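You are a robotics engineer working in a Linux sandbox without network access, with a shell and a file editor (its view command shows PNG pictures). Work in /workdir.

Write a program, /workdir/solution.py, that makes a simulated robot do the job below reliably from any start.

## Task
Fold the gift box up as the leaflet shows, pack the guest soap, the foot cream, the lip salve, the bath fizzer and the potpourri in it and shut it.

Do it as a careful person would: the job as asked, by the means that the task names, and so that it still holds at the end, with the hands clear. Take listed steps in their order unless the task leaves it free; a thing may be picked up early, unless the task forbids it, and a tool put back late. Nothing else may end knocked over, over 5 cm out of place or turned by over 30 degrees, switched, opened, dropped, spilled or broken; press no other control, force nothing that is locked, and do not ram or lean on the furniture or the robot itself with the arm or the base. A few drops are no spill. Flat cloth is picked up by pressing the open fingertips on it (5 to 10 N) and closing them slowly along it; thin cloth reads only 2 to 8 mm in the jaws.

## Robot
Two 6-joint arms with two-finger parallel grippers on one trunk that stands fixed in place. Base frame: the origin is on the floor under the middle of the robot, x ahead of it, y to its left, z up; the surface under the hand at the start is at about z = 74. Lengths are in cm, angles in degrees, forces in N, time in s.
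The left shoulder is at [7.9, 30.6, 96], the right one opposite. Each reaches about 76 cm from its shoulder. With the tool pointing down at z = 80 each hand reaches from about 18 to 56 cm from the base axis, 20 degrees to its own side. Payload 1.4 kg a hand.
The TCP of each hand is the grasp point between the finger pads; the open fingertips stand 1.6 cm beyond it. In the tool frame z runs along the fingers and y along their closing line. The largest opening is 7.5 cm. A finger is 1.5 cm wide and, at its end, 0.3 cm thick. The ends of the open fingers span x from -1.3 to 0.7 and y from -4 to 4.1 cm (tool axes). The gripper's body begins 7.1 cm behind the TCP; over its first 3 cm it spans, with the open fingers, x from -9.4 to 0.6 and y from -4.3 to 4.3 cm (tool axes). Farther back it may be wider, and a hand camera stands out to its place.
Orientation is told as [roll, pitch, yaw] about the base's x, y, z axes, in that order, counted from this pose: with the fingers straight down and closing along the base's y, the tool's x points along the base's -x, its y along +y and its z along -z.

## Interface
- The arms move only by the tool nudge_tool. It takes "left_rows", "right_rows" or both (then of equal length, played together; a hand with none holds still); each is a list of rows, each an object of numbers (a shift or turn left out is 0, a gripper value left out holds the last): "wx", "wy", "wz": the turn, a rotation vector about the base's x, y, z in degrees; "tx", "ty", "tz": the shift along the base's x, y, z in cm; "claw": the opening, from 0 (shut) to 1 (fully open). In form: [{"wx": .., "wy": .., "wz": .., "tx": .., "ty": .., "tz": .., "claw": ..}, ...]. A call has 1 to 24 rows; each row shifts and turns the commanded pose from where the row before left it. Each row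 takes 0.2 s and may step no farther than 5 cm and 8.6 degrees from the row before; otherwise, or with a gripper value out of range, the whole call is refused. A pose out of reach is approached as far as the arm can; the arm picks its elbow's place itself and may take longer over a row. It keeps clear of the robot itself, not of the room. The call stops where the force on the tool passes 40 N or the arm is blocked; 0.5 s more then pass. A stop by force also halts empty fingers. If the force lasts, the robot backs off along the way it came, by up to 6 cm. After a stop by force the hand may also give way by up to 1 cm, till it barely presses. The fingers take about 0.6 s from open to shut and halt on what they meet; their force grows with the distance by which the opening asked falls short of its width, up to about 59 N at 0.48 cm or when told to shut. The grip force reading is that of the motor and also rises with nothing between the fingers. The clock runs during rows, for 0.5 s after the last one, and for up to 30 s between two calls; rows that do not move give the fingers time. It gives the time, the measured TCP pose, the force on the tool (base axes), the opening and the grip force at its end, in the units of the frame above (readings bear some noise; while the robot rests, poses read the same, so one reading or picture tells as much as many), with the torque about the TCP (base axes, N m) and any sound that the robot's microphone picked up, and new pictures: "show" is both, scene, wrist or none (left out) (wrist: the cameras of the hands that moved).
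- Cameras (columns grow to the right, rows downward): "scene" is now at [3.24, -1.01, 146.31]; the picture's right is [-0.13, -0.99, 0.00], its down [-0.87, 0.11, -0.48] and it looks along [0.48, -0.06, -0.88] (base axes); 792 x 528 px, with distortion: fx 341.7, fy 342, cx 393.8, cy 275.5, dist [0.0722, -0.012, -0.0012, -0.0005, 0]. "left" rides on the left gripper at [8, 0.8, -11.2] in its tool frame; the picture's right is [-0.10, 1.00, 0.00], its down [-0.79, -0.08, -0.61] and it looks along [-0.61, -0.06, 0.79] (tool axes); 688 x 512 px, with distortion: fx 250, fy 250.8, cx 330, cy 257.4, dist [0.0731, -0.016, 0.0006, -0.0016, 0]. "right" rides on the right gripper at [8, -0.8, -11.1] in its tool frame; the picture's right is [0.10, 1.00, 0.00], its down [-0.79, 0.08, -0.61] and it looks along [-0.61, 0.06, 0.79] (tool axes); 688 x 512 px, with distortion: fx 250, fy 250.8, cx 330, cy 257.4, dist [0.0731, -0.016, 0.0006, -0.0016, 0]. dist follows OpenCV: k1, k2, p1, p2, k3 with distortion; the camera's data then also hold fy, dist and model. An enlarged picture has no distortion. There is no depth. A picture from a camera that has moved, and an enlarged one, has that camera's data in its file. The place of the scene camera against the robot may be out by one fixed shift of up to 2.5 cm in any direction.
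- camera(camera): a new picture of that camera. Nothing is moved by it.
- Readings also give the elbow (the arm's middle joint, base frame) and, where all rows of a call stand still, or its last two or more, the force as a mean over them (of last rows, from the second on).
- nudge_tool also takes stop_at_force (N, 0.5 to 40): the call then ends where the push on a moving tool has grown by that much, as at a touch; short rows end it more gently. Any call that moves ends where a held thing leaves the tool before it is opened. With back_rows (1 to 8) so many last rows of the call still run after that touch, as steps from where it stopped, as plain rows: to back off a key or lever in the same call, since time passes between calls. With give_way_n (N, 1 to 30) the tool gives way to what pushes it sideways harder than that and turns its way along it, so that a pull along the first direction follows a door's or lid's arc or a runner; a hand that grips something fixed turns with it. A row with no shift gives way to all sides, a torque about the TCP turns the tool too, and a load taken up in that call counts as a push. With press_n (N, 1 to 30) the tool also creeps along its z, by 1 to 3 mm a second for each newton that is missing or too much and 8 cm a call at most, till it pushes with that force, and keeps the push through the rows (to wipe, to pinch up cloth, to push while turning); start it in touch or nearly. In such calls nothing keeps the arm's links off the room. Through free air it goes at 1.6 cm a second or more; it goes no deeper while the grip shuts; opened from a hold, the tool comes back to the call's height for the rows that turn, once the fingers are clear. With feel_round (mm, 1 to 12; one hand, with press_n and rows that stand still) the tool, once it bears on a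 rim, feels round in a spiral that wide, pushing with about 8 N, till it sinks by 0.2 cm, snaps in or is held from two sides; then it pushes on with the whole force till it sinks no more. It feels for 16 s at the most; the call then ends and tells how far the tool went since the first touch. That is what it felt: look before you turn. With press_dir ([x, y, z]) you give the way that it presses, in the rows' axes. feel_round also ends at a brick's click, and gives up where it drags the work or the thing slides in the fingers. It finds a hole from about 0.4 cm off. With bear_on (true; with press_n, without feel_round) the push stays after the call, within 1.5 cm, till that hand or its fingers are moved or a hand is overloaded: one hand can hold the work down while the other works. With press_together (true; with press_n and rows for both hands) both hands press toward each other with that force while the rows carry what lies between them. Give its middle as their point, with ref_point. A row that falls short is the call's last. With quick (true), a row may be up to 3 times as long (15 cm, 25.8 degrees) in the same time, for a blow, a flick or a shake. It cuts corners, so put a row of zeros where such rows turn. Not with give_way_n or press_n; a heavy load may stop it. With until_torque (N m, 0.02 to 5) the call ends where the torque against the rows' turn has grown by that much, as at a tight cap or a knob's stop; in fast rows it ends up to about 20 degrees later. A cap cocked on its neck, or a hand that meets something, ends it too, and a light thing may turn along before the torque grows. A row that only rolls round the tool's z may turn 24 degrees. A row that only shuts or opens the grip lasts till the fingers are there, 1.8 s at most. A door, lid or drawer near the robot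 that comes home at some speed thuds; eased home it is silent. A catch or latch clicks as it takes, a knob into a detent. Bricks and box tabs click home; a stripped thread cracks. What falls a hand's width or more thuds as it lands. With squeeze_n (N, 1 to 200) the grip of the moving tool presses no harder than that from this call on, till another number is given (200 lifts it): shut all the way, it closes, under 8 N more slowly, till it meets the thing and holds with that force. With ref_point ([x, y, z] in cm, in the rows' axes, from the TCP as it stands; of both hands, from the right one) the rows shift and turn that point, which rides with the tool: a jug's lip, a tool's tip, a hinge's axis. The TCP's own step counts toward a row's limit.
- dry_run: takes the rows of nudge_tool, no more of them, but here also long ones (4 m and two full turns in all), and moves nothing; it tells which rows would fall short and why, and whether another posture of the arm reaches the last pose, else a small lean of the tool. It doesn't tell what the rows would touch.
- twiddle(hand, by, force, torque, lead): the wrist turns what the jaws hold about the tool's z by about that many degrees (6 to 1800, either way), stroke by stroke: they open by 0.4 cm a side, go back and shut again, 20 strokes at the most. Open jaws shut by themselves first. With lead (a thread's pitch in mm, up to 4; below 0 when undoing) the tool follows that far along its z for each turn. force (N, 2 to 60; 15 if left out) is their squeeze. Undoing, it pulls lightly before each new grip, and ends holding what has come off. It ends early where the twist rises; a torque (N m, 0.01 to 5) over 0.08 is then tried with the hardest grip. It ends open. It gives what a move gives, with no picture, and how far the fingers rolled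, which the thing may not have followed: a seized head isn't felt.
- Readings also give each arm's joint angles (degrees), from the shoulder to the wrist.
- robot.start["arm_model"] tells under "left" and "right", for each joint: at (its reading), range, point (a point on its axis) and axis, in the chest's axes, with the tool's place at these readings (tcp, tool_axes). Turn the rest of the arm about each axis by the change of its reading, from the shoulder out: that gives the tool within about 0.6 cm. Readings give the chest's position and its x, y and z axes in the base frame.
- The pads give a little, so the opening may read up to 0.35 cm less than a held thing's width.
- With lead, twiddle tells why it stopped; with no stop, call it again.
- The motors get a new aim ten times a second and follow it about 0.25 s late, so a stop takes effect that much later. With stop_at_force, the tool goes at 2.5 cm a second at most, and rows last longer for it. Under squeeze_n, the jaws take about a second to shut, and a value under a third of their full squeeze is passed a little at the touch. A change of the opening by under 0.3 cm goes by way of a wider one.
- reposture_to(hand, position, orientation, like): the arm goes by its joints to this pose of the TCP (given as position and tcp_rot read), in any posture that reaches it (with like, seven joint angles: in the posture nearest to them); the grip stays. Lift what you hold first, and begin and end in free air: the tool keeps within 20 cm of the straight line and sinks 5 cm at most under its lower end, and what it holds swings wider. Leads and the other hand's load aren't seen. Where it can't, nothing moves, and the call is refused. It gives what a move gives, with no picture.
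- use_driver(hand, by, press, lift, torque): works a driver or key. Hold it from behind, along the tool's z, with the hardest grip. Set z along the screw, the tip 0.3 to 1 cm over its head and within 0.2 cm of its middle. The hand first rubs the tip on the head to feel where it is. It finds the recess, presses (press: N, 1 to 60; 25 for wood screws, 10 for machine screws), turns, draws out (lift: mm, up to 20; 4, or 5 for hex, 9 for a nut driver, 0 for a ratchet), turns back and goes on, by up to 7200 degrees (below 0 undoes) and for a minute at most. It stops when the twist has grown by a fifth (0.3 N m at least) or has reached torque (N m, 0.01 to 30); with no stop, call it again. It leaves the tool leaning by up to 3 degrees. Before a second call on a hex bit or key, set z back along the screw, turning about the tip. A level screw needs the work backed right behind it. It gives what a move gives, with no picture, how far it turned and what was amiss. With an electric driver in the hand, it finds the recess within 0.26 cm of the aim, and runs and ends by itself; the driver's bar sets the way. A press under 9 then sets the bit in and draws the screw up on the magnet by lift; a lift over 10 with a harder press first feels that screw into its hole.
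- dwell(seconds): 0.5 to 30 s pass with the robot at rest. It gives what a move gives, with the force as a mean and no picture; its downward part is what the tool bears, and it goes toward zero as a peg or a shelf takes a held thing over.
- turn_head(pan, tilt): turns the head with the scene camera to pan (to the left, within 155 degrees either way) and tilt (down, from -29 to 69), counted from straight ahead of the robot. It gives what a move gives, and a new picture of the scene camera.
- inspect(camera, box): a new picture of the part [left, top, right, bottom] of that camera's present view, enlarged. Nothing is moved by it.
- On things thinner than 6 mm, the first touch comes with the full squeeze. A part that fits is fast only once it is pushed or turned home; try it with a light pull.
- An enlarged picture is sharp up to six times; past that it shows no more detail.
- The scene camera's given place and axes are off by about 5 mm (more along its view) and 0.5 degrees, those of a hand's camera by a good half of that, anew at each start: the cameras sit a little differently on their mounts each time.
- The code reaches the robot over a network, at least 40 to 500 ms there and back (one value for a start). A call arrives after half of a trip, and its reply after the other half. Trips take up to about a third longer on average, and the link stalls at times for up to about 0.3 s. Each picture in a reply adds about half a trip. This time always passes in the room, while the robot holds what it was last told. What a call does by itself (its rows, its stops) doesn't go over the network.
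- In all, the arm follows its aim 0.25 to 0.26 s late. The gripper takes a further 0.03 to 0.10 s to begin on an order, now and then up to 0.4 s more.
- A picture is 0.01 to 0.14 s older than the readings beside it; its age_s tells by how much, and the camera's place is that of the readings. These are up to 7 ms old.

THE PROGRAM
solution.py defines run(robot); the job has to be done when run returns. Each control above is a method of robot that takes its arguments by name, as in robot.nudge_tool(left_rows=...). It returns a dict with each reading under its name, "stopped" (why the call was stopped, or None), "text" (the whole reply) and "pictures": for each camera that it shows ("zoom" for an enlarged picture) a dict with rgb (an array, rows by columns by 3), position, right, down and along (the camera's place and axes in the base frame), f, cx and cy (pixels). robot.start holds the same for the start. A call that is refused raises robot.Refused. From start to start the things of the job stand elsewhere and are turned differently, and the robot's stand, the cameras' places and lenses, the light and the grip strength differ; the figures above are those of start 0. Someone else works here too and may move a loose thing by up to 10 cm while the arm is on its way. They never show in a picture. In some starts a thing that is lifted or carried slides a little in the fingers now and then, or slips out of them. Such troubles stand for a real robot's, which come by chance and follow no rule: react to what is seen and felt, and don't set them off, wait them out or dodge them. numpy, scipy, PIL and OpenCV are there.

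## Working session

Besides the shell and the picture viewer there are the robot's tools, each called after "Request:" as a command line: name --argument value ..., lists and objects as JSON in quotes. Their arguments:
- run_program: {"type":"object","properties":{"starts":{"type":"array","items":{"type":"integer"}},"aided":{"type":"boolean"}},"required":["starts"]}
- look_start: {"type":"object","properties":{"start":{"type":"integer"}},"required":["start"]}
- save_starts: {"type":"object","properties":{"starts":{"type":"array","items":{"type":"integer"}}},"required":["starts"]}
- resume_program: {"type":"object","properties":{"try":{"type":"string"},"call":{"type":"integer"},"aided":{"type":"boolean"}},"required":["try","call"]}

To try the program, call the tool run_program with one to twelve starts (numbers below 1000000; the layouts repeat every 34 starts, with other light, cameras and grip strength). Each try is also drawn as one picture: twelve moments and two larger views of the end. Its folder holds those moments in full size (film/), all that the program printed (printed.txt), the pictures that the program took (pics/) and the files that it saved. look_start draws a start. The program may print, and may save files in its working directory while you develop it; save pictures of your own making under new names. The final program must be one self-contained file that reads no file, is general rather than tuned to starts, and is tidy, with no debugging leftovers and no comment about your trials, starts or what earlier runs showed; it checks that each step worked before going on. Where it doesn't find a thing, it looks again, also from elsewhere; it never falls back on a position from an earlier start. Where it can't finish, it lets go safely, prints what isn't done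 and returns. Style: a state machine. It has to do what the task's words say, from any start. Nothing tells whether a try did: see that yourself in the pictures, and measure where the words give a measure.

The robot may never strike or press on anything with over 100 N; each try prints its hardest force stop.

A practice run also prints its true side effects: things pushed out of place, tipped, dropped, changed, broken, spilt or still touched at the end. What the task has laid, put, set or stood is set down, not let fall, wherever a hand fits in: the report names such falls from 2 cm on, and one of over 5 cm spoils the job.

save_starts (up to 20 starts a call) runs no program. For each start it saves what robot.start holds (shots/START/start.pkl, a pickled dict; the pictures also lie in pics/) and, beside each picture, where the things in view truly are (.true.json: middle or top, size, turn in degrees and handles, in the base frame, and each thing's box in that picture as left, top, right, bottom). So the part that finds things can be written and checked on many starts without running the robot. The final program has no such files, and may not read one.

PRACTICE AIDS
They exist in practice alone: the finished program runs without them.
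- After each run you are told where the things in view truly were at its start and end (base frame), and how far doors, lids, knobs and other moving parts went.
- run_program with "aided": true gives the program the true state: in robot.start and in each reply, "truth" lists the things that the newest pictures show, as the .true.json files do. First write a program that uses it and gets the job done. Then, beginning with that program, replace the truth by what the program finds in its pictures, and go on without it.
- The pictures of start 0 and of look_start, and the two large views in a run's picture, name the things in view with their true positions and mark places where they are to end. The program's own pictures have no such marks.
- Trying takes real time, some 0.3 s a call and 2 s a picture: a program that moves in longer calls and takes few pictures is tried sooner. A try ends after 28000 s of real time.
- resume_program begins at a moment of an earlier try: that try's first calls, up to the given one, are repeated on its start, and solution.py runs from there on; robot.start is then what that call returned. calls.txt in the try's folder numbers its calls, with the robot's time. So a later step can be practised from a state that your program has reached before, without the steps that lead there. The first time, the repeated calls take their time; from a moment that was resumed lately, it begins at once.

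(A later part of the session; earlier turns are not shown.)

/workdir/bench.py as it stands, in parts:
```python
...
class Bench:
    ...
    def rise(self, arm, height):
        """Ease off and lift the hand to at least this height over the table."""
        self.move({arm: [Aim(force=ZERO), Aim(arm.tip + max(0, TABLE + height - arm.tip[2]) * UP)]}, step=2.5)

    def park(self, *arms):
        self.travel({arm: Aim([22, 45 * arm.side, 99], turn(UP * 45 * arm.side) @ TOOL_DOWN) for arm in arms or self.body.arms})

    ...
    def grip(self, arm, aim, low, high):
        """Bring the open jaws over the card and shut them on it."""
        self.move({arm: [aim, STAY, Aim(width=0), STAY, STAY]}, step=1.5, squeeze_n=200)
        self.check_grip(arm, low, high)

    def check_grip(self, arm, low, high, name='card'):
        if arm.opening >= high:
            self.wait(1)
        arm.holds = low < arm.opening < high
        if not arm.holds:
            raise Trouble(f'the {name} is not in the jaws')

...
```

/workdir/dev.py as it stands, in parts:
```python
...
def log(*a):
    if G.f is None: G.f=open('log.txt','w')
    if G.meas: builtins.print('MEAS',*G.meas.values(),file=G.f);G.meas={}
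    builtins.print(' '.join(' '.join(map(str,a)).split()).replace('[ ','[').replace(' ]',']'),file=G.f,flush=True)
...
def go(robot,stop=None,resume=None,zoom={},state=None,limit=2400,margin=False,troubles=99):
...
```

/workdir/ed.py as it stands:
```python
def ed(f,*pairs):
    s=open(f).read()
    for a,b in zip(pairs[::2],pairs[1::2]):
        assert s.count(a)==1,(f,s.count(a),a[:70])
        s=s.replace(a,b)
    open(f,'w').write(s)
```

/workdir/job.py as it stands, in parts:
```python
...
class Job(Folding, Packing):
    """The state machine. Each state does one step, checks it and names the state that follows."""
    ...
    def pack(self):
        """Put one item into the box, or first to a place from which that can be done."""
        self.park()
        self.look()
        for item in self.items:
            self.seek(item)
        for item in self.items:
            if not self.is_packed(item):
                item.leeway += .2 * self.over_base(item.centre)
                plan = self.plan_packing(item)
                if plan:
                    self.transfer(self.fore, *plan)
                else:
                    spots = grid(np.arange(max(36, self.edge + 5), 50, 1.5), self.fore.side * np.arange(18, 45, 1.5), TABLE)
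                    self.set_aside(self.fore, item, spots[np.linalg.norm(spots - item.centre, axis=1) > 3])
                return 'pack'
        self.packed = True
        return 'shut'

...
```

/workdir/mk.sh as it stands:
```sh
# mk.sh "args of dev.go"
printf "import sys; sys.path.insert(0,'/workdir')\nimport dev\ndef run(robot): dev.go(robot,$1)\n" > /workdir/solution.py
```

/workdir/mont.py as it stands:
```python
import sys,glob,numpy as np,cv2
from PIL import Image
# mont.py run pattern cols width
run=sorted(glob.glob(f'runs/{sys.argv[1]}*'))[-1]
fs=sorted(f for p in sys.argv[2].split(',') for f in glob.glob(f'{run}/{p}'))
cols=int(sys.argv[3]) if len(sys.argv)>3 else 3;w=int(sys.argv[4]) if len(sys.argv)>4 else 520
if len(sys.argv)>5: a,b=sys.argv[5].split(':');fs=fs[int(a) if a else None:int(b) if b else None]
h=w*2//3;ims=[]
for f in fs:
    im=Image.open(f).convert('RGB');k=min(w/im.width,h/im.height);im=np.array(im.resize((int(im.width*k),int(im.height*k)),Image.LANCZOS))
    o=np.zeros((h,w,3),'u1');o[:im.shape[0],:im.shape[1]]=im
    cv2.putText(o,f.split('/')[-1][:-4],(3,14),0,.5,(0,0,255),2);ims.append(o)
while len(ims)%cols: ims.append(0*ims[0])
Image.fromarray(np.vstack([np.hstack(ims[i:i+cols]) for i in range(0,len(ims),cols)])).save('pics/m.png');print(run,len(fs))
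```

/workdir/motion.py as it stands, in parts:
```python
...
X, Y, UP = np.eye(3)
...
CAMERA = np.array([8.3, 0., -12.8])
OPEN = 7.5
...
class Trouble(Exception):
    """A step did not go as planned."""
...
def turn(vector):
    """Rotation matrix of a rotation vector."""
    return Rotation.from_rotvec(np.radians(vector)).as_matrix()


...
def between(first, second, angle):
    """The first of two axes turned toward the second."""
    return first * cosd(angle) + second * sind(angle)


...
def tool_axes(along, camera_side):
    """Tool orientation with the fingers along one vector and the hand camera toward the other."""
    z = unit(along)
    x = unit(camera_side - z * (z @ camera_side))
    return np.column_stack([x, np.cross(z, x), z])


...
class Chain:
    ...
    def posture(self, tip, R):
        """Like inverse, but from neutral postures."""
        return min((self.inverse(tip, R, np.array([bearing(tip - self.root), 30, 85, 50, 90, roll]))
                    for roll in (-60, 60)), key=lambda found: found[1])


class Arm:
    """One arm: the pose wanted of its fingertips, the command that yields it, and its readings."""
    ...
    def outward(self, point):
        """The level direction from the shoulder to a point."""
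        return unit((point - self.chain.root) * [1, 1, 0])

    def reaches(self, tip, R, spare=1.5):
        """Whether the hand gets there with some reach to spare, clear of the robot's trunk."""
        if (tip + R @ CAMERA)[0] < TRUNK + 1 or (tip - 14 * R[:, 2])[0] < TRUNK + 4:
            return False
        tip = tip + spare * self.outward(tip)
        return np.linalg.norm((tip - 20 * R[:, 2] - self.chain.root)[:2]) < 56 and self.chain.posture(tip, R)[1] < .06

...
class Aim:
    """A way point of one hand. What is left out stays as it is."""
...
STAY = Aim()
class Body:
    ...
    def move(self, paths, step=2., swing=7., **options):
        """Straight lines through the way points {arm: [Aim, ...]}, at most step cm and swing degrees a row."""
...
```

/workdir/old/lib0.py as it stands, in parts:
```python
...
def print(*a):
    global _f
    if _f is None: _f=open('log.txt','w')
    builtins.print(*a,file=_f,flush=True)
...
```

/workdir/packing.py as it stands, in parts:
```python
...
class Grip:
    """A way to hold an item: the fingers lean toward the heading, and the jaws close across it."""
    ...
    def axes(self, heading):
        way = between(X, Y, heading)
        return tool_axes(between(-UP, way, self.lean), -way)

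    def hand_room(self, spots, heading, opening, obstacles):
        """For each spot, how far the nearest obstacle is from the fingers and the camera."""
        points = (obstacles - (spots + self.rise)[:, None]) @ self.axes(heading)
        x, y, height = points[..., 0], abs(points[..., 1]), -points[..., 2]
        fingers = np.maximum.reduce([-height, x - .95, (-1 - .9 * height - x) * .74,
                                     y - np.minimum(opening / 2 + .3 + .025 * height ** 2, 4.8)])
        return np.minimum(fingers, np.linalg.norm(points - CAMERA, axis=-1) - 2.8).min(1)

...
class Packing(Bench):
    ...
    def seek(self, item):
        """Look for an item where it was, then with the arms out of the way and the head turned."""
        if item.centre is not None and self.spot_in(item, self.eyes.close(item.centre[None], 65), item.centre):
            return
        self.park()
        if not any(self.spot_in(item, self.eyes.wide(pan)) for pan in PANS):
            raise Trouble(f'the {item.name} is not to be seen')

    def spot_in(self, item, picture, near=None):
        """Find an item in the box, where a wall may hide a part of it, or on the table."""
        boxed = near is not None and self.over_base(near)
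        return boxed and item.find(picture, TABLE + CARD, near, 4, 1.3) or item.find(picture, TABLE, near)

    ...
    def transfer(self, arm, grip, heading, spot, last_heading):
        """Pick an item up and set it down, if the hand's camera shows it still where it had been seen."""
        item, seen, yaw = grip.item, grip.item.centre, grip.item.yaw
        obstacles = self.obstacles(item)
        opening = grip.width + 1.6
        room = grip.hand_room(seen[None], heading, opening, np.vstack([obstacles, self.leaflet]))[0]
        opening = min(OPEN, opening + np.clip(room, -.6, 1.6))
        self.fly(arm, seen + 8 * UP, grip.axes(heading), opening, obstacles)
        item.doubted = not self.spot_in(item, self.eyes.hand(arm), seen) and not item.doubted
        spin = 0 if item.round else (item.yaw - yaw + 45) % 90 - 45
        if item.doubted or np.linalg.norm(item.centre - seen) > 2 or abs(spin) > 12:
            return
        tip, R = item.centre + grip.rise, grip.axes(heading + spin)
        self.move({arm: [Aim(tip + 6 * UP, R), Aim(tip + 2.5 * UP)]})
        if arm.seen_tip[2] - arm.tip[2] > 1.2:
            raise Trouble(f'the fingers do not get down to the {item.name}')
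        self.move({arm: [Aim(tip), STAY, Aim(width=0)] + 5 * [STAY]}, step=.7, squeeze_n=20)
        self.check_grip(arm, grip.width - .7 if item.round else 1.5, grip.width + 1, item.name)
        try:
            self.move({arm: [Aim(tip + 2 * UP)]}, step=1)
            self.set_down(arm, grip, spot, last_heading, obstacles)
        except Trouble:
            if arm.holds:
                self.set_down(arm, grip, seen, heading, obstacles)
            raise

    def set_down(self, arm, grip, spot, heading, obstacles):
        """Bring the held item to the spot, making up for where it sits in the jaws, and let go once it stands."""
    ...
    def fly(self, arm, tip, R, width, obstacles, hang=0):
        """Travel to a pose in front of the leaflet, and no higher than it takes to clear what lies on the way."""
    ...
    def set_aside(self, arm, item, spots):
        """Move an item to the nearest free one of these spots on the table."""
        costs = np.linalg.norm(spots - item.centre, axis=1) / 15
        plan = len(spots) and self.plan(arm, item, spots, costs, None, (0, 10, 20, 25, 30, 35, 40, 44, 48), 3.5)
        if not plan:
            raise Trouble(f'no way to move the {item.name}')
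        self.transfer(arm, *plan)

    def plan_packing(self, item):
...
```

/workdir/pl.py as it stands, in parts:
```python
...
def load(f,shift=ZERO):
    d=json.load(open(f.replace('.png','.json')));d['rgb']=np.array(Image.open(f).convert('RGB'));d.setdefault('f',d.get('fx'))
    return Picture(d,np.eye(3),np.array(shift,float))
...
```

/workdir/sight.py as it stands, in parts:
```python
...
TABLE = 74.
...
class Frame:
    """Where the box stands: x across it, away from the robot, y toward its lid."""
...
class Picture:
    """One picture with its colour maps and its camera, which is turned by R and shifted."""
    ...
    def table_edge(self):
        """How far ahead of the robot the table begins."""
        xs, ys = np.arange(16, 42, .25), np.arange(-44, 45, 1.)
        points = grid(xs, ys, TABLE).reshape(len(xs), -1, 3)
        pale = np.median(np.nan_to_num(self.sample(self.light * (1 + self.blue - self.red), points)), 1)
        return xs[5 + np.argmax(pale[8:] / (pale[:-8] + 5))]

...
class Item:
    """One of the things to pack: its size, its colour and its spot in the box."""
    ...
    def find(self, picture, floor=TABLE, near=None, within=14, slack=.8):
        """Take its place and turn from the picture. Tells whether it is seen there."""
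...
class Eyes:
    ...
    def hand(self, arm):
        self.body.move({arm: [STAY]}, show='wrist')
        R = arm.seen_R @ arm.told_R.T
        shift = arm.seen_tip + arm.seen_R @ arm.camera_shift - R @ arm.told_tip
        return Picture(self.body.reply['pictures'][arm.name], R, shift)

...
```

```bash
cd /workdir; python3 - <<'E'
import json,glob,pickle,numpy as np
from job import *
import motion
from PIL import Image
E={}
for n in range(20,30):
    d=json.load(open(f'runs/066_start{n}/pics/004_scene.json'));d['rgb']=np.array(Image.open(f'runs/066_start{n}/pics/004_scene.png').convert('RGB'))
    E[n]=float(Picture(d,np.eye(3),np.array([0,0,-2.1])).table_edge())
print(E)
s=pickle.load(open('shots/29/start.pkl','rb'))
for le in (34,30,26):
  motion.LEAST_ELBOW=le
  a=Arm(s,'right');it=Item('c',(7.8,3,2),0,0,(0,0))
  for lean in (30,35,40,44,48,52,56,60,65):
    g=Grip(it,0,lean);R=g.axes(0)
    ok=[x for x in np.arange(55,90,.5) if a.reaches(np.array([x,-30.6,74])+g.rise,R,0)]
    ok2=[x for x in np.arange(55,90,.5) if a.chain.posture(np.array([x,-30.6,74])+g.rise,R)[1]<.06]
    print(le,lean,ok[-1]-7.9,ok2[-1]-7.9,'cam z',round((g.rise+R@CAMERA)[2],1),np.round(a.chain.posture(np.array([ok[-1],-30.6,74])+g.rise,R)[0]))
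print(s['arm_model']['right']['range'])
E
```

```text
{20: 28.25, 21: 20.5, 22: 23.75, 23: 23.75, 24: 26.25, 25: 23.0, 26: 32.5, 27: 22.75, 28: 28.25, 29: 32.25}
34 30 59.6 59.6 cam z 7.7 [-1. 74. 39. 37. 90. -1.]
34 35 62.1 62.1 cam z 6.6 [-1. 77. 36. 32. 90. -0.]
34 40 64.1 64.1 cam z 5.4 [-1. 78. 36. 26. 90. -0.]
34 44 65.6 65.6 cam z 4.4 [-1. 79. 36. 21. 90. -0.]
34 48 67.1 67.1 cam z 3.4 [-1. 80. 36. 16. 90. -0.]
34 52 68.1 68.1 cam z 2.4 [-1. 80. 39.  9. 90. -0.]
34 56 69.6 69.6 cam z 1.4 [-1. 83. 36.  5. 90. -0.]
34 60 70.6 70.6 cam z 0.3 [-1. 84. 37. -1. 89. -0.]
34 65 71.6 71.6 cam z -0.9 [-1. 85. 39. -9. 89. -0.]
30 30 60.1 60.1 cam z 7.7 [-1. 77. 34. 39. 90. -1.]
30 35 62.1 62.1 cam z 6.6 [-1. 77. 35. 33. 90. -0.]
30 40 64.1 64.1 cam z 5.4 [-1. 78. 36. 26. 90. -0.]
30 44 65.6 65.6 cam z 4.4 [-1. 79. 36. 21. 90. -0.]
30 48 67.1 67.1 cam z 3.4 [-1. 80. 35. 16. 90. -0.]
30 52 68.6 68.6 cam z 2.4 [-1. 83. 33. 12. 90. -0.]
30 56 69.6 69.6 cam z 1.4 [-1. 83. 36.  5. 90. -0.]
30 60 70.6 70.6 cam z 0.3 [-1. 84. 37. -1. 89. -0.]
30 65 72.1 72.1 cam z -0.9 [-1. 88. 33. -6. 89. -0.]
26 30 60.6 60.6 cam z 7.7 [-1. 80. 28. 42. 90. -1.]
26 35 62.6 62.6 cam z 6.6 [-1. 81. 28. 36. 90. -0.]
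26 40 64.6 64.6 cam z 5.4 [-1. 81. 29. 30. 90. -0.]
26 44 66.1 66.1 cam z 4.4 [-1. 82. 29. 25. 90. -0.]
26 48 67.6 67.6 cam z 3.4 [-1. 84. 28. 20. 90. -0.]
26 52 68.6 68.6 cam z 2.4 [-1. 83. 33. 12. 90. -0.]
26 56 70.1 70.1 cam z 1.4 [-1. 86. 29.  9. 90. -0.]
26 60 71.1 71.1 cam z 0.3 [-1. 87. 31.  3. 89. -0.]
26 65 72.1 72.1 cam z -0.9 [-1. 88. 33. -6. 89. -0.]
[[-148.0, 173.0], [-88.0, 118.0], [0.0, 0.0], [2.0, 175.0], [-88.0, 88.0], [2.0, 178.0], [-118.0, 118.0]]
```

```bash
cd /workdir; python3 - <<'E'
from ed import ed
ed('packing.py','''        """Pick an item up and set it down, if the hand's camera shows it still where it had been seen."""
        item, seen, yaw = grip.item, grip.item.centre, grip.item.yaw
        obstacles = self.obstacles(item)
        opening = grip.width + 1.6
        room = grip.hand_room(seen[None], heading, opening, np.vstack([obstacles, self.leaflet]))[0]
        opening = min(OPEN, opening + np.clip(room, -.6, 1.6))
        self.fly(arm, seen + 8 * UP, grip.axes(heading), opening, obstacles)
        item.doubted = not self.spot_in(item, self.eyes.hand(arm), seen) and not item.doubted
        spin = 0 if item.round else (item.yaw - yaw + 45) % 90 - 45
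        if item.doubted or np.linalg.norm(item.centre - seen) > 2 or abs(spin) > 12:
            return
        tip, R = item.centre + grip.rise, grip.axes(heading + spin)
        self.move({arm: [Aim(tip + 6 * UP, R), Aim(tip + 2.5 * UP)]})
        if arm.seen_tip[2] - arm.tip[2] > 1.2:
            raise Trouble(f'the fingers do not get down to the {item.name}')
        self.move({arm: [Aim(tip), STAY, Aim(width=0)] + 5 * [STAY]}, step=.7, squeeze_n=20)
        self.check_grip(arm, grip.width - .7 if item.round else 1.5, grip.width + 1, item.name)
        try:
            self.move({arm: [Aim(tip + 2 * UP)]}, step=1)
            self.set_down(arm, grip, spot, last_heading, obstacles)
        except Trouble:
            if arm.holds:
                self.set_down(arm, grip, seen, heading, obstacles)
            raise
''','''        """Pick an item up and set it down."""
        item, seen, obstacles = grip.item, grip.item.centre, self.obstacles(grip.item)
        if not self.straddle(arm, grip, heading, obstacles):
            self.rise(arm, 9)
            return
        self.move({arm: [Aim(width=0)] + 5 * [STAY]}, squeeze_n=20)
        if abs(arm.opening - item.size[2]) < .4 and item.round:
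            self.lay_flat(arm, item)
        self.check_grip(arm, grip.width - .7 if item.round else 1.5, grip.width + 1, item.name)
        try:
            self.move({arm: [Aim(arm.tip + 2 * UP)]}, step=1)
            self.set_down(arm, grip, spot, last_heading, obstacles)
        except Trouble:
            if arm.holds:
                self.set_down(arm, grip, seen, heading, obstacles)
            raise

    def straddle(self, arm, grip, heading, obstacles):
        """Lower the open jaws round an item, as long as the hand's camera shows it where it had been seen."""
        item, seen, yaw, sought_twice = grip.item, grip.item.centre, grip.item.yaw, grip.item.doubted
        opening = grip.width + 1.6
        room = grip.hand_room(seen[None], heading, opening, np.vstack([obstacles, self.leaflet]))[0]
        self.fly(arm, seen + 8 * UP, grip.axes(heading), min(OPEN, opening + np.clip(room, -.6, 1.6)), obstacles)
        for high, low, step in ((6, 2.5, 2), (2.5, 0, .7)):
            item.doubted = not self.spot_in(item, self.eyes.hand(arm), seen) and not sought_twice
            spin = 0 if item.round else (item.yaw - yaw + 45) % 90 - 45
            if item.doubted or np.linalg.norm(item.centre - seen) > 2 or abs(spin) > 12:
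                return False
            tip = item.centre + grip.rise
            self.move({arm: [Aim(tip + high * UP, grip.axes(heading + spin)), Aim(tip + low * UP)]}, step=step)
            if arm.seen_tip[2] - arm.tip[2] > 1.1:
                raise Trouble(f'the fingers do not get down to the {item.name}')
        return True

    def lay_flat(self, arm, item):
        """Push over a disc that stands on its edge between the jaws, so that the face in view comes up."""
        way, top = arm.R[:, 1] * np.sign(arm.R[:, 1] @ arm.tip), arm.tip + 3 * UP
        self.move({arm: [Aim(width=OPEN), STAY, STAY, Aim(top), Aim(top + 5.5 * way)]}, step=.6)
        raise Trouble(f'the {item.name} stood on its edge')

    def draw_in(self, arm, item):
        """Slide an item that no grip gets at toward the shoulder, under a fingertip."""
        way, top = arm.outward(item.centre), item.size[2] * UP
        leaning = (tool_axes(between(-UP, way, lean), np.cross(UP, way) * arm.side) for lean in range(10, 67, 4))
        R = next((R for R in leaning if arm.reaches(item.centre + top, R, 0)), None)
        if R is None:
            raise Trouble(f'the {item.name} is out of reach')
        self.fly(arm, item.centre + top + 4 * UP, R, 0, self.obstacles(item))
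        item.find(self.eyes.hand(arm), TABLE, item.centre, 2)
        tip, item.centre = item.centre + top, item.centre - 8 * way
        self.move({arm: [Aim(tip + UP), Aim(tip), Aim(force=-5 * UP), Aim(tip - 8 * way)]}, step=.5)
        self.rise(arm, 9)
''','''        if not plan:
            raise Trouble(f'no way to move the {item.name}')
        self.transfer(arm, *plan)
''','''        if plan:
            self.transfer(arm, *plan)
        elif item.centre[0] > self.edge + 25:
            self.draw_in(arm, item)
        else:
            raise Trouble(f'no way to move the {item.name}')
''')
ed('mock.py','19:31}','19:31,20: 28.25, 21: 20.5, 22: 23.75, 23: 23.75, 24: 26.25, 25: 23.0, 26: 32.5, 27: 22.75, 28: 28.25, 29: 32.25}')
E
time python3 mock.py v 29 2>&1 | cut -c1-900
sh mk.sh "stop='clear'"
```

```text
29 done t=929 {'roll_side:73 deg': 4, 'turn_flap:253 deg': 6, 'turn_flap:254 deg': 4, 'hold_for_lid:297 deg': 5} near_s.catchr:54=5.0body-cam far_si.catchl:54=5.7fore-j5 square.push_overr:104=5.4body-body square.push_overl:101=4.5body-body square.riser:59=4.3body-body front.raise_frontr:139=3.5body-body lid.crease_lidl:210=4.2cam-fore flap.turn_flapl:253=4.1j4-j5 LEAFpack.flyr:195=3.6fing LEAFpack.draw_inr:159=2.9fing
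     ourri[67 35]a0l35h9>[42 -18]h345 izzer[59 44]a0l35h16>[48 -13]h300 salve[64 -35]a0l25h353>[-0.6 0.2]h45 ourri[42 -18]a0l20h345>[4.5 4.9]h0 izzer[48 -13]a0l15h90>[-4.2 4.8]h45 soap[51 -34]a180l10h322>[5. -3.3]h90 cream[78 -30]NONE cream[78 -30]NONE cream[78 -30]NONE cream[78 -30]NONE cream[70 -30]NONE cream[70 -30]NONE cream[70 -30]NONE cream[70 -30]a0l48h326>[49 -30]h0 cream[49 -30]a0l10h0>[-2.2 -4.8]h0
real	0m7.572s
user	0m7.659s
sys	0m0.101s
```

Request:
run_program --starts '[29]' --aided true

```text
start 29: the program ran to its end; ended at 73 s after 44 calls; force stops 0; side effects: none; picture: runs/070_start29/film.png
truly, at the start (base frame, cm): gift box middle [48.5, -7.6, 74.1], turned -19.0 degrees; guest soap middle [50.6, -34.5, 75.0], turned 142.0 degrees; gift box inside top [48.5, -7.5, 74.3], turned -19.0 degrees; foot cream middle [77.9, -30.5, 75.0], turned -34.0 degrees; lip salve middle [63.6, -34.9, 74.8], turned 53.0 degrees; bath fizzer middle [59.1, 44.2, 75.0], turned -164.0 degrees; potpourri middle [66.8, 35.0, 75.0], turned 9.0 degrees; gift box inner wall middle [42.9, -24.2, 74.1], turned to 0.0 degrees (shut 90.0, open 0.0); gift box wall top middle [43.8, -21.5, 74.1], turned to -0.0 degrees (shut 90.0, open 0.0); gift box left lid wing middle [46.3, 17.7, 74.1], turned to 0.0 degrees (shut 90.0, open 0.0); gift box left front ear middle [34.1, -15.2, 74.1], turned to -0.0 degrees (shut 90.0, open 0.0); gift box front wall middle [44.7, -18.8, 74.1], turned to -0.0 degrees (shut 90.0, open 0.0); gift box lid flap middle [59.3, 24.2, 74.1], turned to 0.0 degrees (shut 90.0, open 0.0)
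truly, at the end (base frame, cm): gift box middle [48.5, -7.6, 74.1], turned -19.0 degrees; guest soap middle [50.6, -34.5, 75.0], turned 142.0 degrees; gift box inside top [48.5, -7.5, 74.3], turned -19.0 degrees; foot cream middle [77.9, -30.5, 75.0], turned -34.0 degrees; lip salve middle [63.6, -34.9, 74.8], turned 53.0 degrees; bath fizzer middle [59.1, 44.2, 75.0], turned -164.0 degrees; potpourri middle [66.8, 35.0, 75.0], turned 9.0 degrees; gift box inner wall middle [42.9, -24.2, 74.1], turned to 0.0 degrees (shut 90.0, open 0.0); gift box left front ear middle [34.1, -15.2, 74.1], turned to -0.0 degrees (shut 90.0, open 0.0); gift box wall top middle [43.8, -21.5, 74.1], turned to -0.0 degrees (shut 90.0, open 0.0); gift box front wall middle [44.7, -18.8, 74.1], turned to -0.0 degrees (shut 90.0, open 0.0)
truly, parts that move: gift box inner wall turns from 90 (shut) to 0 (open) degrees: 0 at the start, 0 to 0 on the way, 0 at the end; gift box wall top turns from 90 (shut) to 0 (open) degrees: -0 at the start, -0 to -0 on the way, -0 at the end; gift box left lid wing turns from 90 (shut) to 0 (open) degrees: 0 at the start, 0 to 0 on the way, 0 at the end; gift box left front ear turns from 90 (shut) to 0 (open) degrees: -0 at the start, -0 to -0 on the way, -0 at the end; gift box front wall turns from 90 (shut) to 0 (open) degrees: -0 at the start, -0 to -0 on the way, -0 at the end; gift box lid flap turns from 90 (shut) to 0 (open) degrees: 0 at the start, 0 to 0 on the way, 0 at the end; gift box left back ear turns from 90 (shut) to 0 (open) degrees: 0 at the start, 0 to 0 on the way, 0 at the end; gift box left side turns from 90 (shut) to 0 (open) degrees: 0 at the start, 0 to 0 on the way, 0 at the end
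```

```bash
cd /workdir; ls runs/070_start29/*.pkl; cat > solution.py <<'E'
import sys; sys.path.insert(0,'/workdir')
import dev
from job import *
def test(s):
    for i,arm in ((4,s.fore),(0,s.fore),(1,s.aft)):
        it=s.items[i];s.seek(it);s.draw_in(arm,it);s.park();s.seek(it)
    return 'clear'
Job.test=test
def run(robot): dev.go(robot,resume=('070','clear0'),state='test',stop='drag',troubles=3,zoom={'draw_in':130})
E
```

```text
runs/070_start29/state_000_survey0.pkl
runs/070_start29/state_004_calibrate0.pkl
runs/070_start29/state_044_clear0.pkl
```

Request:
resume_program --try "070_start29" --call 44 --aided true

```text
start 29: the program ran to its end; ended at 207 s after 71 calls; force stops 0; side effects: none; picture: runs/071_start29/film.png
truly, at the start (base frame, cm): gift box middle [48.5, -7.6, 74.1], turned -19.0 degrees; guest soap middle [50.6, -34.5, 75.0], turned 142.0 degrees; gift box inside top [48.5, -7.5, 74.3], turned -19.0 degrees; foot cream middle [77.9, -30.5, 75.0], turned -34.0 degrees; lip salve middle [63.6, -34.9, 74.8], turned 53.0 degrees; bath fizzer middle [59.1, 44.2, 75.0], turned -164.0 degrees; potpourri middle [66.8, 35.0, 75.0], turned 9.0 degrees; gift box inner wall middle [42.9, -24.2, 74.1], turned to 0.0 degrees (shut 90.0, open 0.0); gift box wall top middle [43.8, -21.5, 74.1], turned to -0.0 degrees (shut 90.0, open 0.0); gift box left lid wing middle [46.3, 17.7, 74.1], turned to 0.0 degrees (shut 90.0, open 0.0); gift box left front ear middle [34.1, -15.2, 74.1], turned to -0.0 degrees (shut 90.0, open 0.0); gift box front wall middle [44.7, -18.8, 74.1], turned to -0.0 degrees (shut 90.0, open 0.0); gift box lid flap middle [59.3, 24.2, 74.1], turned to 0.0 degrees (shut 90.0, open 0.0)
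truly, at the end (base frame, cm): gift box middle [48.5, -7.6, 74.1], turned -19.0 degrees; guest soap middle [50.6, -34.5, 75.0], turned 142.0 degrees; gift box inside top [48.5, -7.5, 74.3], turned -19.0 degrees; foot cream middle [77.8, -30.5, 75.0], turned -34.0 degrees; lip salve middle [57.1, -34.4, 74.8], turned 53.0 degrees; bath fizzer middle [56.2, 49.7, 75.0], turned -148.0 degrees; potpourri middle [48.6, 48.1, 75.0], turned 29.0 degrees; gift box inner wall middle [42.9, -24.2, 74.1], turned to 0.0 degrees (shut 90.0, open 0.0); gift box left front ear middle [34.1, -15.2, 74.1], turned to -0.0 degrees (shut 90.0, open 0.0); gift box wall top middle [43.8, -21.5, 74.1], turned to -0.0 degrees (shut 90.0, open 0.0); gift box front wall middle [44.7, -18.8, 74.1], turned to -0.0 degrees (shut 90.0, open 0.0)
truly, parts that move: gift box inner wall turns from 90 (shut) to 0 (open) degrees: 0 at the start, 0 to 0 on the way, 0 at the end; gift box wall top turns from 90 (shut) to 0 (open) degrees: -0 at the start, -0 to -0 on the way, -0 at the end; gift box left lid wing turns from 90 (shut) to 0 (open) degrees: 0 at the start, 0 to 0 on the way, 0 at the end; gift box left front ear turns from 90 (shut) to 0 (open) degrees: -0 at the start, -0 to -0 on the way, -0 at the end; gift box front wall turns from 90 (shut) to 0 (open) degrees: -0 at the start, -0 to -0 on the way, -0 at the end; gift box lid flap turns from 90 (shut) to 0 (open) degrees: 0 at the start, 0 to 0 on the way, 0 at the end; gift box left back ear turns from 90 (shut) to 0 (open) degrees: 0 at the start, 0 to 0 on the way, 0 at the end; gift box left side turns from 90 (shut) to 0 (open) degrees: 0 at the start, 0 to 0 on the way, 0 at the end
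```

```bash
cd /workdir; cut -c1-190 runs/071_start29/log.txt | head -70; python3 mont.py 071_start29 'pics/*right.png,pics/*left.png' 4 400
```

```text
=== test call 44 t 0
[45] FIND cream scene [78.2 -31.3] err [0.3 -0.8] 0
[46] fly:193 r[44.8 -31.1 5.8] e[-0.2 -0.2 -0.2] F[0 -1 3] w0.00 box[48.5 -7.6 -19.]
[48] FIND cream hand [79.2 -30.8] err [1.3 -0.3] 0
[49] draw_in:159 r[29.7 -13.7 0.8] F[10 3 -1] w0.00
[51] draw_in:159 r[28.1 -14.3 0.8] e[-0.4 -0.2 -1.2] F[8 3 0] w0.00
[55] FIND cream scene [78.2 -31.3] err [0.4 -0.8] 0
[56] FIND salve scene [63.9 -35.7] err [0.3 -0.8]
[59] FIND salve hand [64.3 -35.6] err [0.7 -0.7]
[60] draw_in:159 r[18.5 -21.8 2.2] F[8 2 4] w0.00 salve[58.7 -34.6 74.8]53
[62] draw_in:159 r[17.1 -22.3 2.3] e[1.3 0.3 0.6] r[1 -3 1] F[4 0 4] w0.00 salve[57.3 -34.5 74.8]53
[66] FIND salve scene [57.3 -35.2] err [0.2 -0.8]
[67] FIND ourri scene [66.7 34.1] err [-0.1 -0.9] 0
[70] FIND ourri hand [67.4 34.2] err [0.6 -0.8] 0
[71] draw_in:159 l[-0.9 44. 2.4] F[7 3 3] w0.00 ourri[61.3 34.8 75.]10
[73] draw_in:159 l[-2.2 43.5 2.4] e[0.8 0.3 0.4] F[9 3 1] w0.00 ourri[59.9 34.8 75.]10
[77] FIND ourri scene [59.7 33.9] err [-0. -0.9] -1
=== clear call 77 t 142
[78] FIND ourri scene [59.7 33.9] err [-0. -0.9] -1
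PLAN potpourri left across 0 lean 20 head 9 -> [49.5 48.] box[-17. 53.8] 30 cpu 0.0
[81] FIND ourri hand [60.6 34.1] err [0.9 -0.7] 0
[82] straddle:138 l[-2. 44.2 3.5] e[0.1 0.1 0.4] F[1 1 1] w7.50
[83] FIND ourri hand [60.7 34.2] err [1. -0.6] 0
[84] straddle:138 l[-2.2 44.3 0.8] e[-0.2 0.1 0.1] F[-12 -5 1] w7.50
[85] transfer:114 l[60.5 34.3 0.8] e[-0.1 0.1 0.2] F[-1 0 1] w4.47
[86] transfer:119 l[60. 34.3 2.] e[-0.6 0.1 -0.7] F[3 0 -4] w4.47 ourri[59.3 34.8 76.1]10t2
[87] fly:192 l[44.9 32.9 5.2] e[-0.1 0.1 -0.1] F[6 1 -1] w4.47 ourri[44.3 33.5 79.7]10
[88] fly:193 l[45. 46.1 5.4] e[0. -0. 0.1] F[-7 -2 0] w4.47 ourri[44.5 46.3 79.7]29
[89] fly:195 l[49.6 48.1 3.] e[0.1 0.1 0.3] F[3 1 1] w4.47 ourri[49.1 48.3 77.2]29
[90] FIND ourri hand [49.8 48.1] err [0.8 -0.2] 90
[91] set_down:171 l[-17.2 53.8 2.4] e[-0.1 0.1 0.2] F[2 1 2] w4.47 ourri[48.8 48.2 76.6]29
[92] set_down:172 l[-17.4 53.6 0.7] e[-0.3 0. 0.] F[-4 -3 2] w4.47 ourri[48.6 48.1 75.]29
[93] set_down:174 l[-17.2 53.8 3.7] e[-0.1 0.2 0.1] F[-3 -3 -2] w5.55
[96] FIND ourri scene [48.5 47.1] err [-0.1 -1.] 0
=== clear call 96 t 174
[97] FIND izzer scene [59. 43.3] err [-0.1 -0.9]
PLAN bath fizzer left across 0 lean 20 head 15 -> [57. 49.5] box[-10.4 57.6] 30 cpu 0.1
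[100] FIND izzer hand [59.9 43.6] err [0.8 -0.6]
[101] straddle:138 l[-5.7 52.9 3.5] e[0.1 0.1 0.4] F[1 0 2] w7.47
[102] FIND izzer hand [60. 43.8] err [0.9 -0.4]
[103] straddle:138 l[-5.7 53.1 1.] e[0. -0. 0.4] F[5 3 1] w7.47
[104] transfer:114 l[60. 43.9 0.8] e[-0.1 0.1 0.1] F[7 2 3] w4.68
[105] transfer:119 l[59.6 43.8 2.2] e[-0.4 0. -0.4] F[5 0 -3] w4.68 izzer[58.7 44. 76.3]-164t1
[106] fly:192 l[44.8 39.8 5.1] e[-0.2 -0. -0.1] F[6 1 -2] w4.68 izzer[44.1 40.1 79.5]-164t1
[107] fly:193 l[44.8 44.9 5.3] e[-0.2 0.1 0.1] F[-7 -3 1] w4.68 izzer[44.2 45. 79.7]-149
[108] fly:195 l[57. 49.7 3.] e[-0. 0.2 0.4] F[-1 -1 2] w4.68 izzer[56.2 49.8 77.2]-148
[109] FIND izzer hand [56.9 49.5] err [0.7 -0.3]
[110] set_down:171 l[-10.4 57.9 2.6] e[-0.1 0.3 0.5] F[1 0 1] w4.68 izzer[56.4 49.8 76.7]-148
[111] set_down:172 l[-10.6 57.8 0.8] e[-0.3 0.2 0.2] F[-7 -6 2] w4.68 izzer[56.2 49.7 75.]-148
[112] set_down:174 l[-10.5 57.6 3.4] e[-0.2 0. -0.2] F[-6 -5 -2] w5.76
[115] FIND izzer scene [56. 48.8] err [-0.2 -0.9]
=== clear call 115 t 206
=== END drag call 115 t 206 Ns=0 Fs=0 Nfe=-0 Ffe=-0 Nbe=0 Fbe=0 fw=-0 top=-0 in=0 bw=0 lid=0 Nw=0 Fw=0 flap=0
runs/071_start29 9
```

View /workdir/pics/m.png

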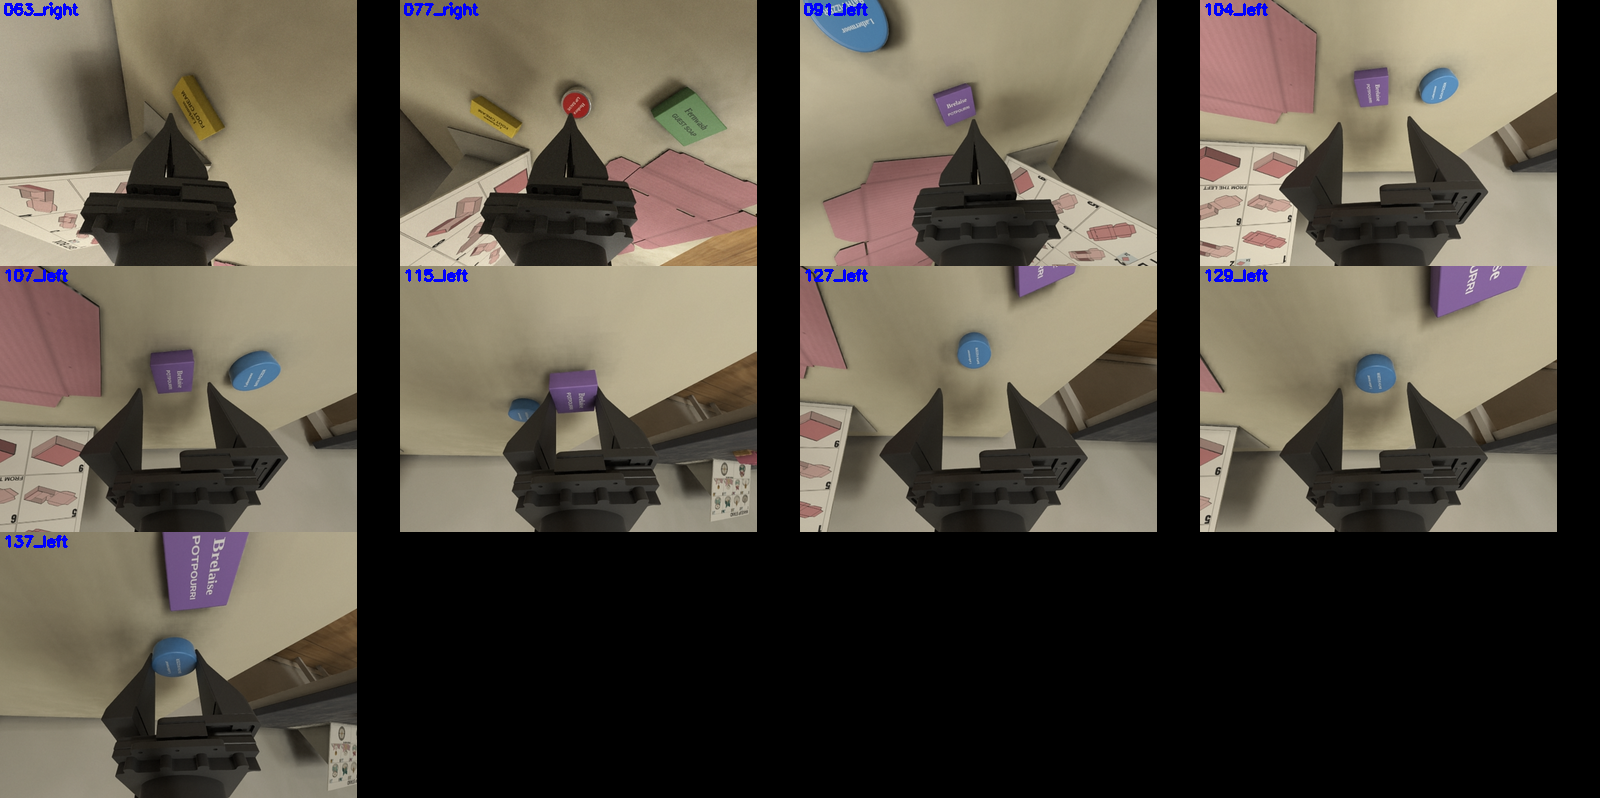

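```bash
cd /workdir; cat > solution.py <<'E'
import sys; sys.path.insert(0,'/workdir')
import dev
from job import *
def test(self):
    item,arm=self.items[4],self.fore;self.seek(item)
    way, top = arm.outward(item.centre), item.size[2] * UP
    leaning = (tool_axes(between(-UP, way, lean), np.cross(UP, way) * arm.side) for lean in range(10, 67, 4))
    R = next((R for R in leaning if arm.reaches(item.centre + top, R, 0)), None)
    self.fly(arm, item.centre + top + 4 * UP, R, 0, self.obstacles(item))
    item.find(self.eyes.hand(arm), TABLE, item.centre, 2)
    tip=item.centre+top;self.box=Frame(0,0,0,1)
    for aim in [Aim(tip + UP), Aim(tip), Aim(force=-5 * UP), Aim(tip - 1 * way), Aim(tip - 2 * way), Aim(tip - 3 * way),Aim(tip - 4 * way)]:
        self.move({arm:[aim]},step=.5);item.find(self.eyes.hand(arm), TABLE, item.centre, 4);dev.log(arm.seen_q)
    self.rise(arm, 9)
    return 'drag'
Job.test=test
def run(robot): dev.go(robot,resume=('070','clear0'),state='test',stop='drag',troubles=1)
E
```

```text
(no output)
```

Request:
resume_program --try "070_start29" --call 44 --aided true

```text
start 29: the program ran to its end; ended at 101 s after 19 calls; force stops 0; side effects: none; picture: runs/072_start29/film.png
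truly, at the start (base frame, cm): gift box middle [48.5, -7.6, 74.1], turned -19.0 degrees; guest soap middle [50.6, -34.5, 75.0], turned 142.0 degrees; gift box inside top [48.5, -7.5, 74.3], turned -19.0 degrees; foot cream middle [77.9, -30.5, 75.0], turned -34.0 degrees; lip salve middle [63.6, -34.9, 74.8], turned 53.0 degrees; bath fizzer middle [59.1, 44.2, 75.0], turned -164.0 degrees; potpourri middle [66.8, 35.0, 75.0], turned 9.0 degrees; gift box inner wall middle [42.9, -24.2, 74.1], turned to 0.0 degrees (shut 90.0, open 0.0); gift box wall top middle [43.8, -21.5, 74.1], turned to -0.0 degrees (shut 90.0, open 0.0); gift box left lid wing middle [46.3, 17.7, 74.1], turned to 0.0 degrees (shut 90.0, open 0.0); gift box left front ear middle [34.1, -15.2, 74.1], turned to -0.0 degrees (shut 90.0, open 0.0); gift box front wall middle [44.7, -18.8, 74.1], turned to -0.0 degrees (shut 90.0, open 0.0); gift box lid flap middle [59.3, 24.2, 74.1], turned to 0.0 degrees (shut 90.0, open 0.0)
truly, at the end (base frame, cm): gift box middle [48.5, -7.6, 74.1], turned -19.0 degrees; guest soap middle [50.6, -34.5, 75.0], turned 142.0 degrees; gift box inside top [48.5, -7.5, 74.3], turned -19.0 degrees; foot cream middle [77.8, -30.5, 75.0], turned -34.0 degrees; lip salve middle [63.6, -34.9, 74.8], turned 53.0 degrees; bath fizzer middle [59.1, 44.2, 75.0], turned -164.0 degrees; potpourri middle [66.8, 35.0, 75.0], turned 9.0 degrees; gift box right front ear middle [55.3, -22.4, 74.1], turned to -0.0 degrees (shut 90.0, open 0.0); gift box right side middle [59.1, -11.2, 74.1], turned to 0.0 degrees (shut 90.0, open 0.0); leaflet middle [85.6, -3.4, 87.3], turned -97.0 degrees; gift box wall top middle [43.8, -21.5, 74.1], turned to -0.0 degrees (shut 90.0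, open 0.0); gift box front wall middle [44.7, -18.8, 74.1], turned to -0.0 degrees (shut 90.0, open 0.0); gift box inner wall middle [42.9, -24.2, 74.1], turned to 0.0 degrees (shut 90.0, open 0.0); gift box right back ear middle [62.8, -0.2, 74.1], turned to 0.0 degrees (shut 90.0, open 0.0); gift box back wall middle [52.2, 3.5, 74.1], turned to -0.0 degrees (shut 90.0, open 0.0); gift box left front ear middle [34.1, -15.2, 74.1], turned to -0.0 degrees (shut 90.0, open 0.0)
truly, parts that move: gift box inner wall turns from 90 (shut) to 0 (open) degrees: 0 at the start, 0 to 0 on the way, 0 at the end; gift box wall top turns from 90 (shut) to 0 (open) degrees: -0 at the start, -0 to -0 on the way, -0 at the end; gift box left lid wing turns from 90 (shut) to 0 (open) degrees: 0 at the start, 0 to 0 on the way, 0 at the end; gift box left front ear turns from 90 (shut) to 0 (open) degrees: -0 at the start, -0 to -0 on the way, -0 at the end; gift box front wall turns from 90 (shut) to 0 (open) degrees: -0 at the start, -0 to -0 on the way, -0 at the end; gift box lid flap turns from 90 (shut) to 0 (open) degrees: 0 at the start, 0 to 0 on the way, 0 at the end; gift box right front ear turns from 90 (shut) to 0 (open) degrees: -0 at the start, -0 to -0 on the way, -0 at the end; gift box right side turns from 90 (shut) to 0 (open) degrees: 0 at the start, 0 to 0 on the way, 0 at the end
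```

```bash
cd /workdir; cut -c1-190 runs/072_start29/log.txt | head -70; python3 mont.py 072_start29 'pics/*right.png' 4 400
```

```text
=== test call 44 t 0
[45] FIND cream scene [78.2 -31.3] err [0.3 -0.8] 0
[46] fly:193 r[44.9 -30.9 5.8] e[-0.1 -0. -0.2] F[1 0 2] w0.00 box[48.5 -7.6 -19.]
[48] FIND cream hand [79.3 -30.7] err [1.4 -0.2] 0
[49] test:13 r[79.2 -30.6 3.2] e[-0.1 0.1 0.2] MISS[4 83 36 8 92 -87] F[-11 -1 3] w0.00
[50] hand:308 r[79.2 -30.6 3.2] e[-0.1 0.1 0.2] MISS[4 83 36 8 92 -87] F[-10 -1 2] w0.00
[50] FIND cream hand [79.4 -30.6] err [1.5 -0.1] 7
[3.8 82.5 36.3 8.8 92.5 -87.1]
[51] test:13 r[79.6 -30.5 3.] e[0.4 0.2 1.] r[0 -3 1] MISS[4 84 36 7 92 -87] F[-10 -1 4] w0.00
[52] hand:308 r[79.6 -30.6 2.9] e[0.3 0.1 0.9] r[0 -3 1] MISS[4 84 36 7 92 -87] F[-4 0 2] w0.00
[52] FIND cream hand [79.5 -30.9] err [1.6 -0.4] 8
[3.7 83.7 35.8 6.5 92.1 -87.5]
[53] test:13 r[79.6 -30.6 2.6] e[0.3 0.1 0.6] r[0 -3 1] MISS[4 84 36 7 92 -87] F[-2 -1 7] w0.00
[54] hand:308 r[79.6 -30.5 2.7] e[0.3 0.2 0.7] r[0 -3 1] MISS[4 84 36 7 92 -87] F[0 0 6] w0.00
[54] FIND cream hand [79.3 -30.8] err [1.4 -0.3] 7
[3.8 83.5 37.1 4.9 92. -87.5]
[55] test:13 r[78.6 -30.4 2.7] e[0.3 0.2 0.7] F[9 1 2] w0.00
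[56] FIND cream hand [79.2 -30.8] err [1.3 -0.3] 7
[4.1 80.7 41.4 5.5 92.9 -87.1]
[57] test:13 r[77.7 -30.5 2.8] e[0.5 0.2 0.8] F[10 0 3] w0.00
[58] FIND cream hand [79.3 -30.8] err [1.4 -0.3] 8
[4.1 77.2 48.7 1.4 92.9 -87.1]
[59] test:13 r[76.7 -30.6 2.7] e[0.4 0. 0.7] F[10 0 2] w0.00
[60] FIND cream hand [79.2 -30.9] err [1.4 -0.4] 7
[4.1 74.2 55.1 -1.7 93. -87.]
[61] test:13 r[75.7 -30.7 2.7] e[0.5 -0. 0.7] F[8 0 3] w0.00
[62] FIND cream hand [79.3 -30.8] err [1.5 -0.3] 6
[4.1 71.5 60.8 -4.9 93. -86.7]
=== END drag call 63 t 101 Ns=0 Fs=0 Nfe=-0 Ffe=-0 Fbe=0 fw=-0 top=-0 in=0 bw=-0 Fw=0
runs/072_start29 8
```

View /workdir/pics/m.png

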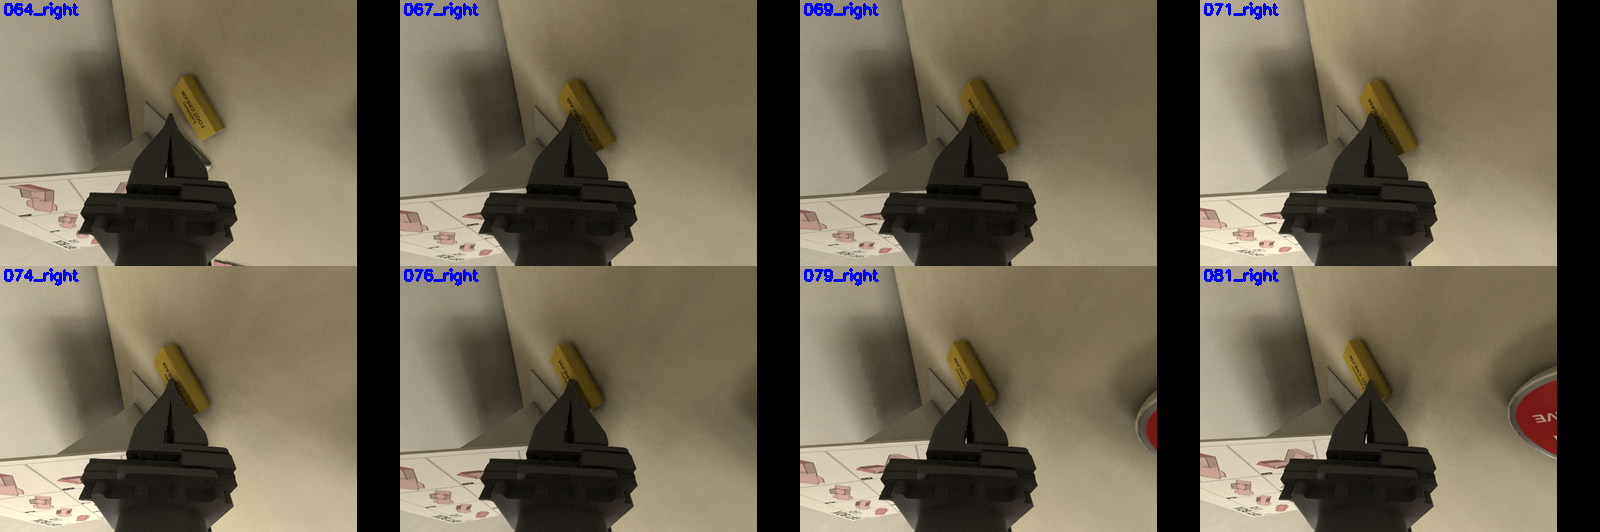

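```bash
cd /workdir; cat > solution.py <<'E'
import sys; sys.path.insert(0,'/workdir')
import dev
from job import *
def test(self):
  item,arm=self.items[4],self.fore;self.seek(item);obst=self.obstacles(item);self.box=Frame(0,0,0,1)
  for lean,roll,F,w in((54,-90,10,0),(50,-105,5,0),(58,50,5,0),(56,25,5,0),(55,10,5,0),(53,0,5,0),(44,-90,5,0)):
    way, top = arm.outward(item.centre), item.size[2] * UP
    R=tool_axes(between(-UP, way, lean),-way);R=R@turn(UP*roll);top=top+UP*.9*abs(R[2,0])
    dev.log('TRY',lean,roll,F,R@CAMERA+top)
    self.move({arm:[Aim(item.centre + top + 4 * UP, R)]}) if arm.tip[0]>50 else self.fly(arm, item.centre + top + 4 * UP, R, 0, obst)
    item.find(self.eyes.hand(arm), TABLE, item.centre, 5)
    tip=item.centre+top-.5*way
    self.move({arm:[Aim(tip + UP), Aim(tip), Aim(force=-F * UP), Aim(tip - 2.5 * way)]},step=.5)
    self.rise(arm, 7)
  return 'drag'
Job.test=test
def run(robot): dev.go(robot,resume=('070','clear0'),state='test',stop='drag',troubles=1)
E
```

```text
(no output)
```

Request:
resume_program --try "070_start29" --call 44 --aided true

```text
start 29: the program ran to its end; ended at 104 s after 13 calls; force stops 0; side effects: none; picture: runs/073_start29/film.png
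truly, at the start (base frame, cm): gift box middle [48.5, -7.6, 74.1], turned -19.0 degrees; guest soap middle [50.6, -34.5, 75.0], turned 142.0 degrees; gift box inside top [48.5, -7.5, 74.3], turned -19.0 degrees; foot cream middle [77.9, -30.5, 75.0], turned -34.0 degrees; lip salve middle [63.6, -34.9, 74.8], turned 53.0 degrees; bath fizzer middle [59.1, 44.2, 75.0], turned -164.0 degrees; potpourri middle [66.8, 35.0, 75.0], turned 9.0 degrees; gift box inner wall middle [42.9, -24.2, 74.1], turned to 0.0 degrees (shut 90.0, open 0.0); gift box wall top middle [43.8, -21.5, 74.1], turned to -0.0 degrees (shut 90.0, open 0.0); gift box left lid wing middle [46.3, 17.7, 74.1], turned to 0.0 degrees (shut 90.0, open 0.0); gift box left front ear middle [34.1, -15.2, 74.1], turned to -0.0 degrees (shut 90.0, open 0.0); gift box front wall middle [44.7, -18.8, 74.1], turned to -0.0 degrees (shut 90.0, open 0.0); gift box lid flap middle [59.3, 24.2, 74.1], turned to 0.0 degrees (shut 90.0, open 0.0)
truly, at the end (base frame, cm): gift box middle [48.5, -7.6, 74.1], turned -19.0 degrees; guest soap middle [50.6, -34.5, 75.0], turned 142.0 degrees; gift box inside top [48.5, -7.5, 74.3], turned -19.0 degrees; foot cream middle [77.2, -30.4, 75.0], turned -34.0 degrees; lip salve middle [63.6, -34.9, 74.8], turned 53.0 degrees; bath fizzer middle [59.1, 44.2, 75.0], turned -164.0 degrees; potpourri middle [66.8, 35.0, 75.0], turned 9.0 degrees; gift box inner wall middle [42.9, -24.2, 74.1], turned to 0.0 degrees (shut 90.0, open 0.0); gift box left front ear middle [34.1, -15.2, 74.1], turned to -0.0 degrees (shut 90.0, open 0.0); gift box wall top middle [43.8, -21.5, 74.1], turned to -0.0 degrees (shut 90.0, open 0.0); gift box front wall middle [44.7, -18.8, 74.1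], turned to -0.0 degrees (shut 90.0, open 0.0)
truly, parts that move: gift box inner wall turns from 90 (shut) to 0 (open) degrees: 0 at the start, 0 to 0 on the way, 0 at the end; gift box wall top turns from 90 (shut) to 0 (open) degrees: -0 at the start, -0 to -0 on the way, -0 at the end; gift box left lid wing turns from 90 (shut) to 0 (open) degrees: 0 at the start, 0 to 0 on the way, 0 at the end; gift box left front ear turns from 90 (shut) to 0 (open) degrees: -0 at the start, -0 to -0 on the way, -0 at the end; gift box front wall turns from 90 (shut) to 0 (open) degrees: -0 at the start, -0 to -0 on the way, -0 at the end; gift box lid flap turns from 90 (shut) to 0 (open) degrees: 0 at the start, 0 to 0 on the way, 0 at the end; gift box right front ear turns from 90 (shut) to 0 (open) degrees: -0 at the start, -0 to -0 on the way, -0 at the end; gift box right side turns from 90 (shut) to 0 (open) degrees: 0 at the start, 0 to 0 on the way, 0 at the end
test: stopped in row 17 (right hand): the arm was blocked (hand on something outside); the commanded pose is now the measured one
```

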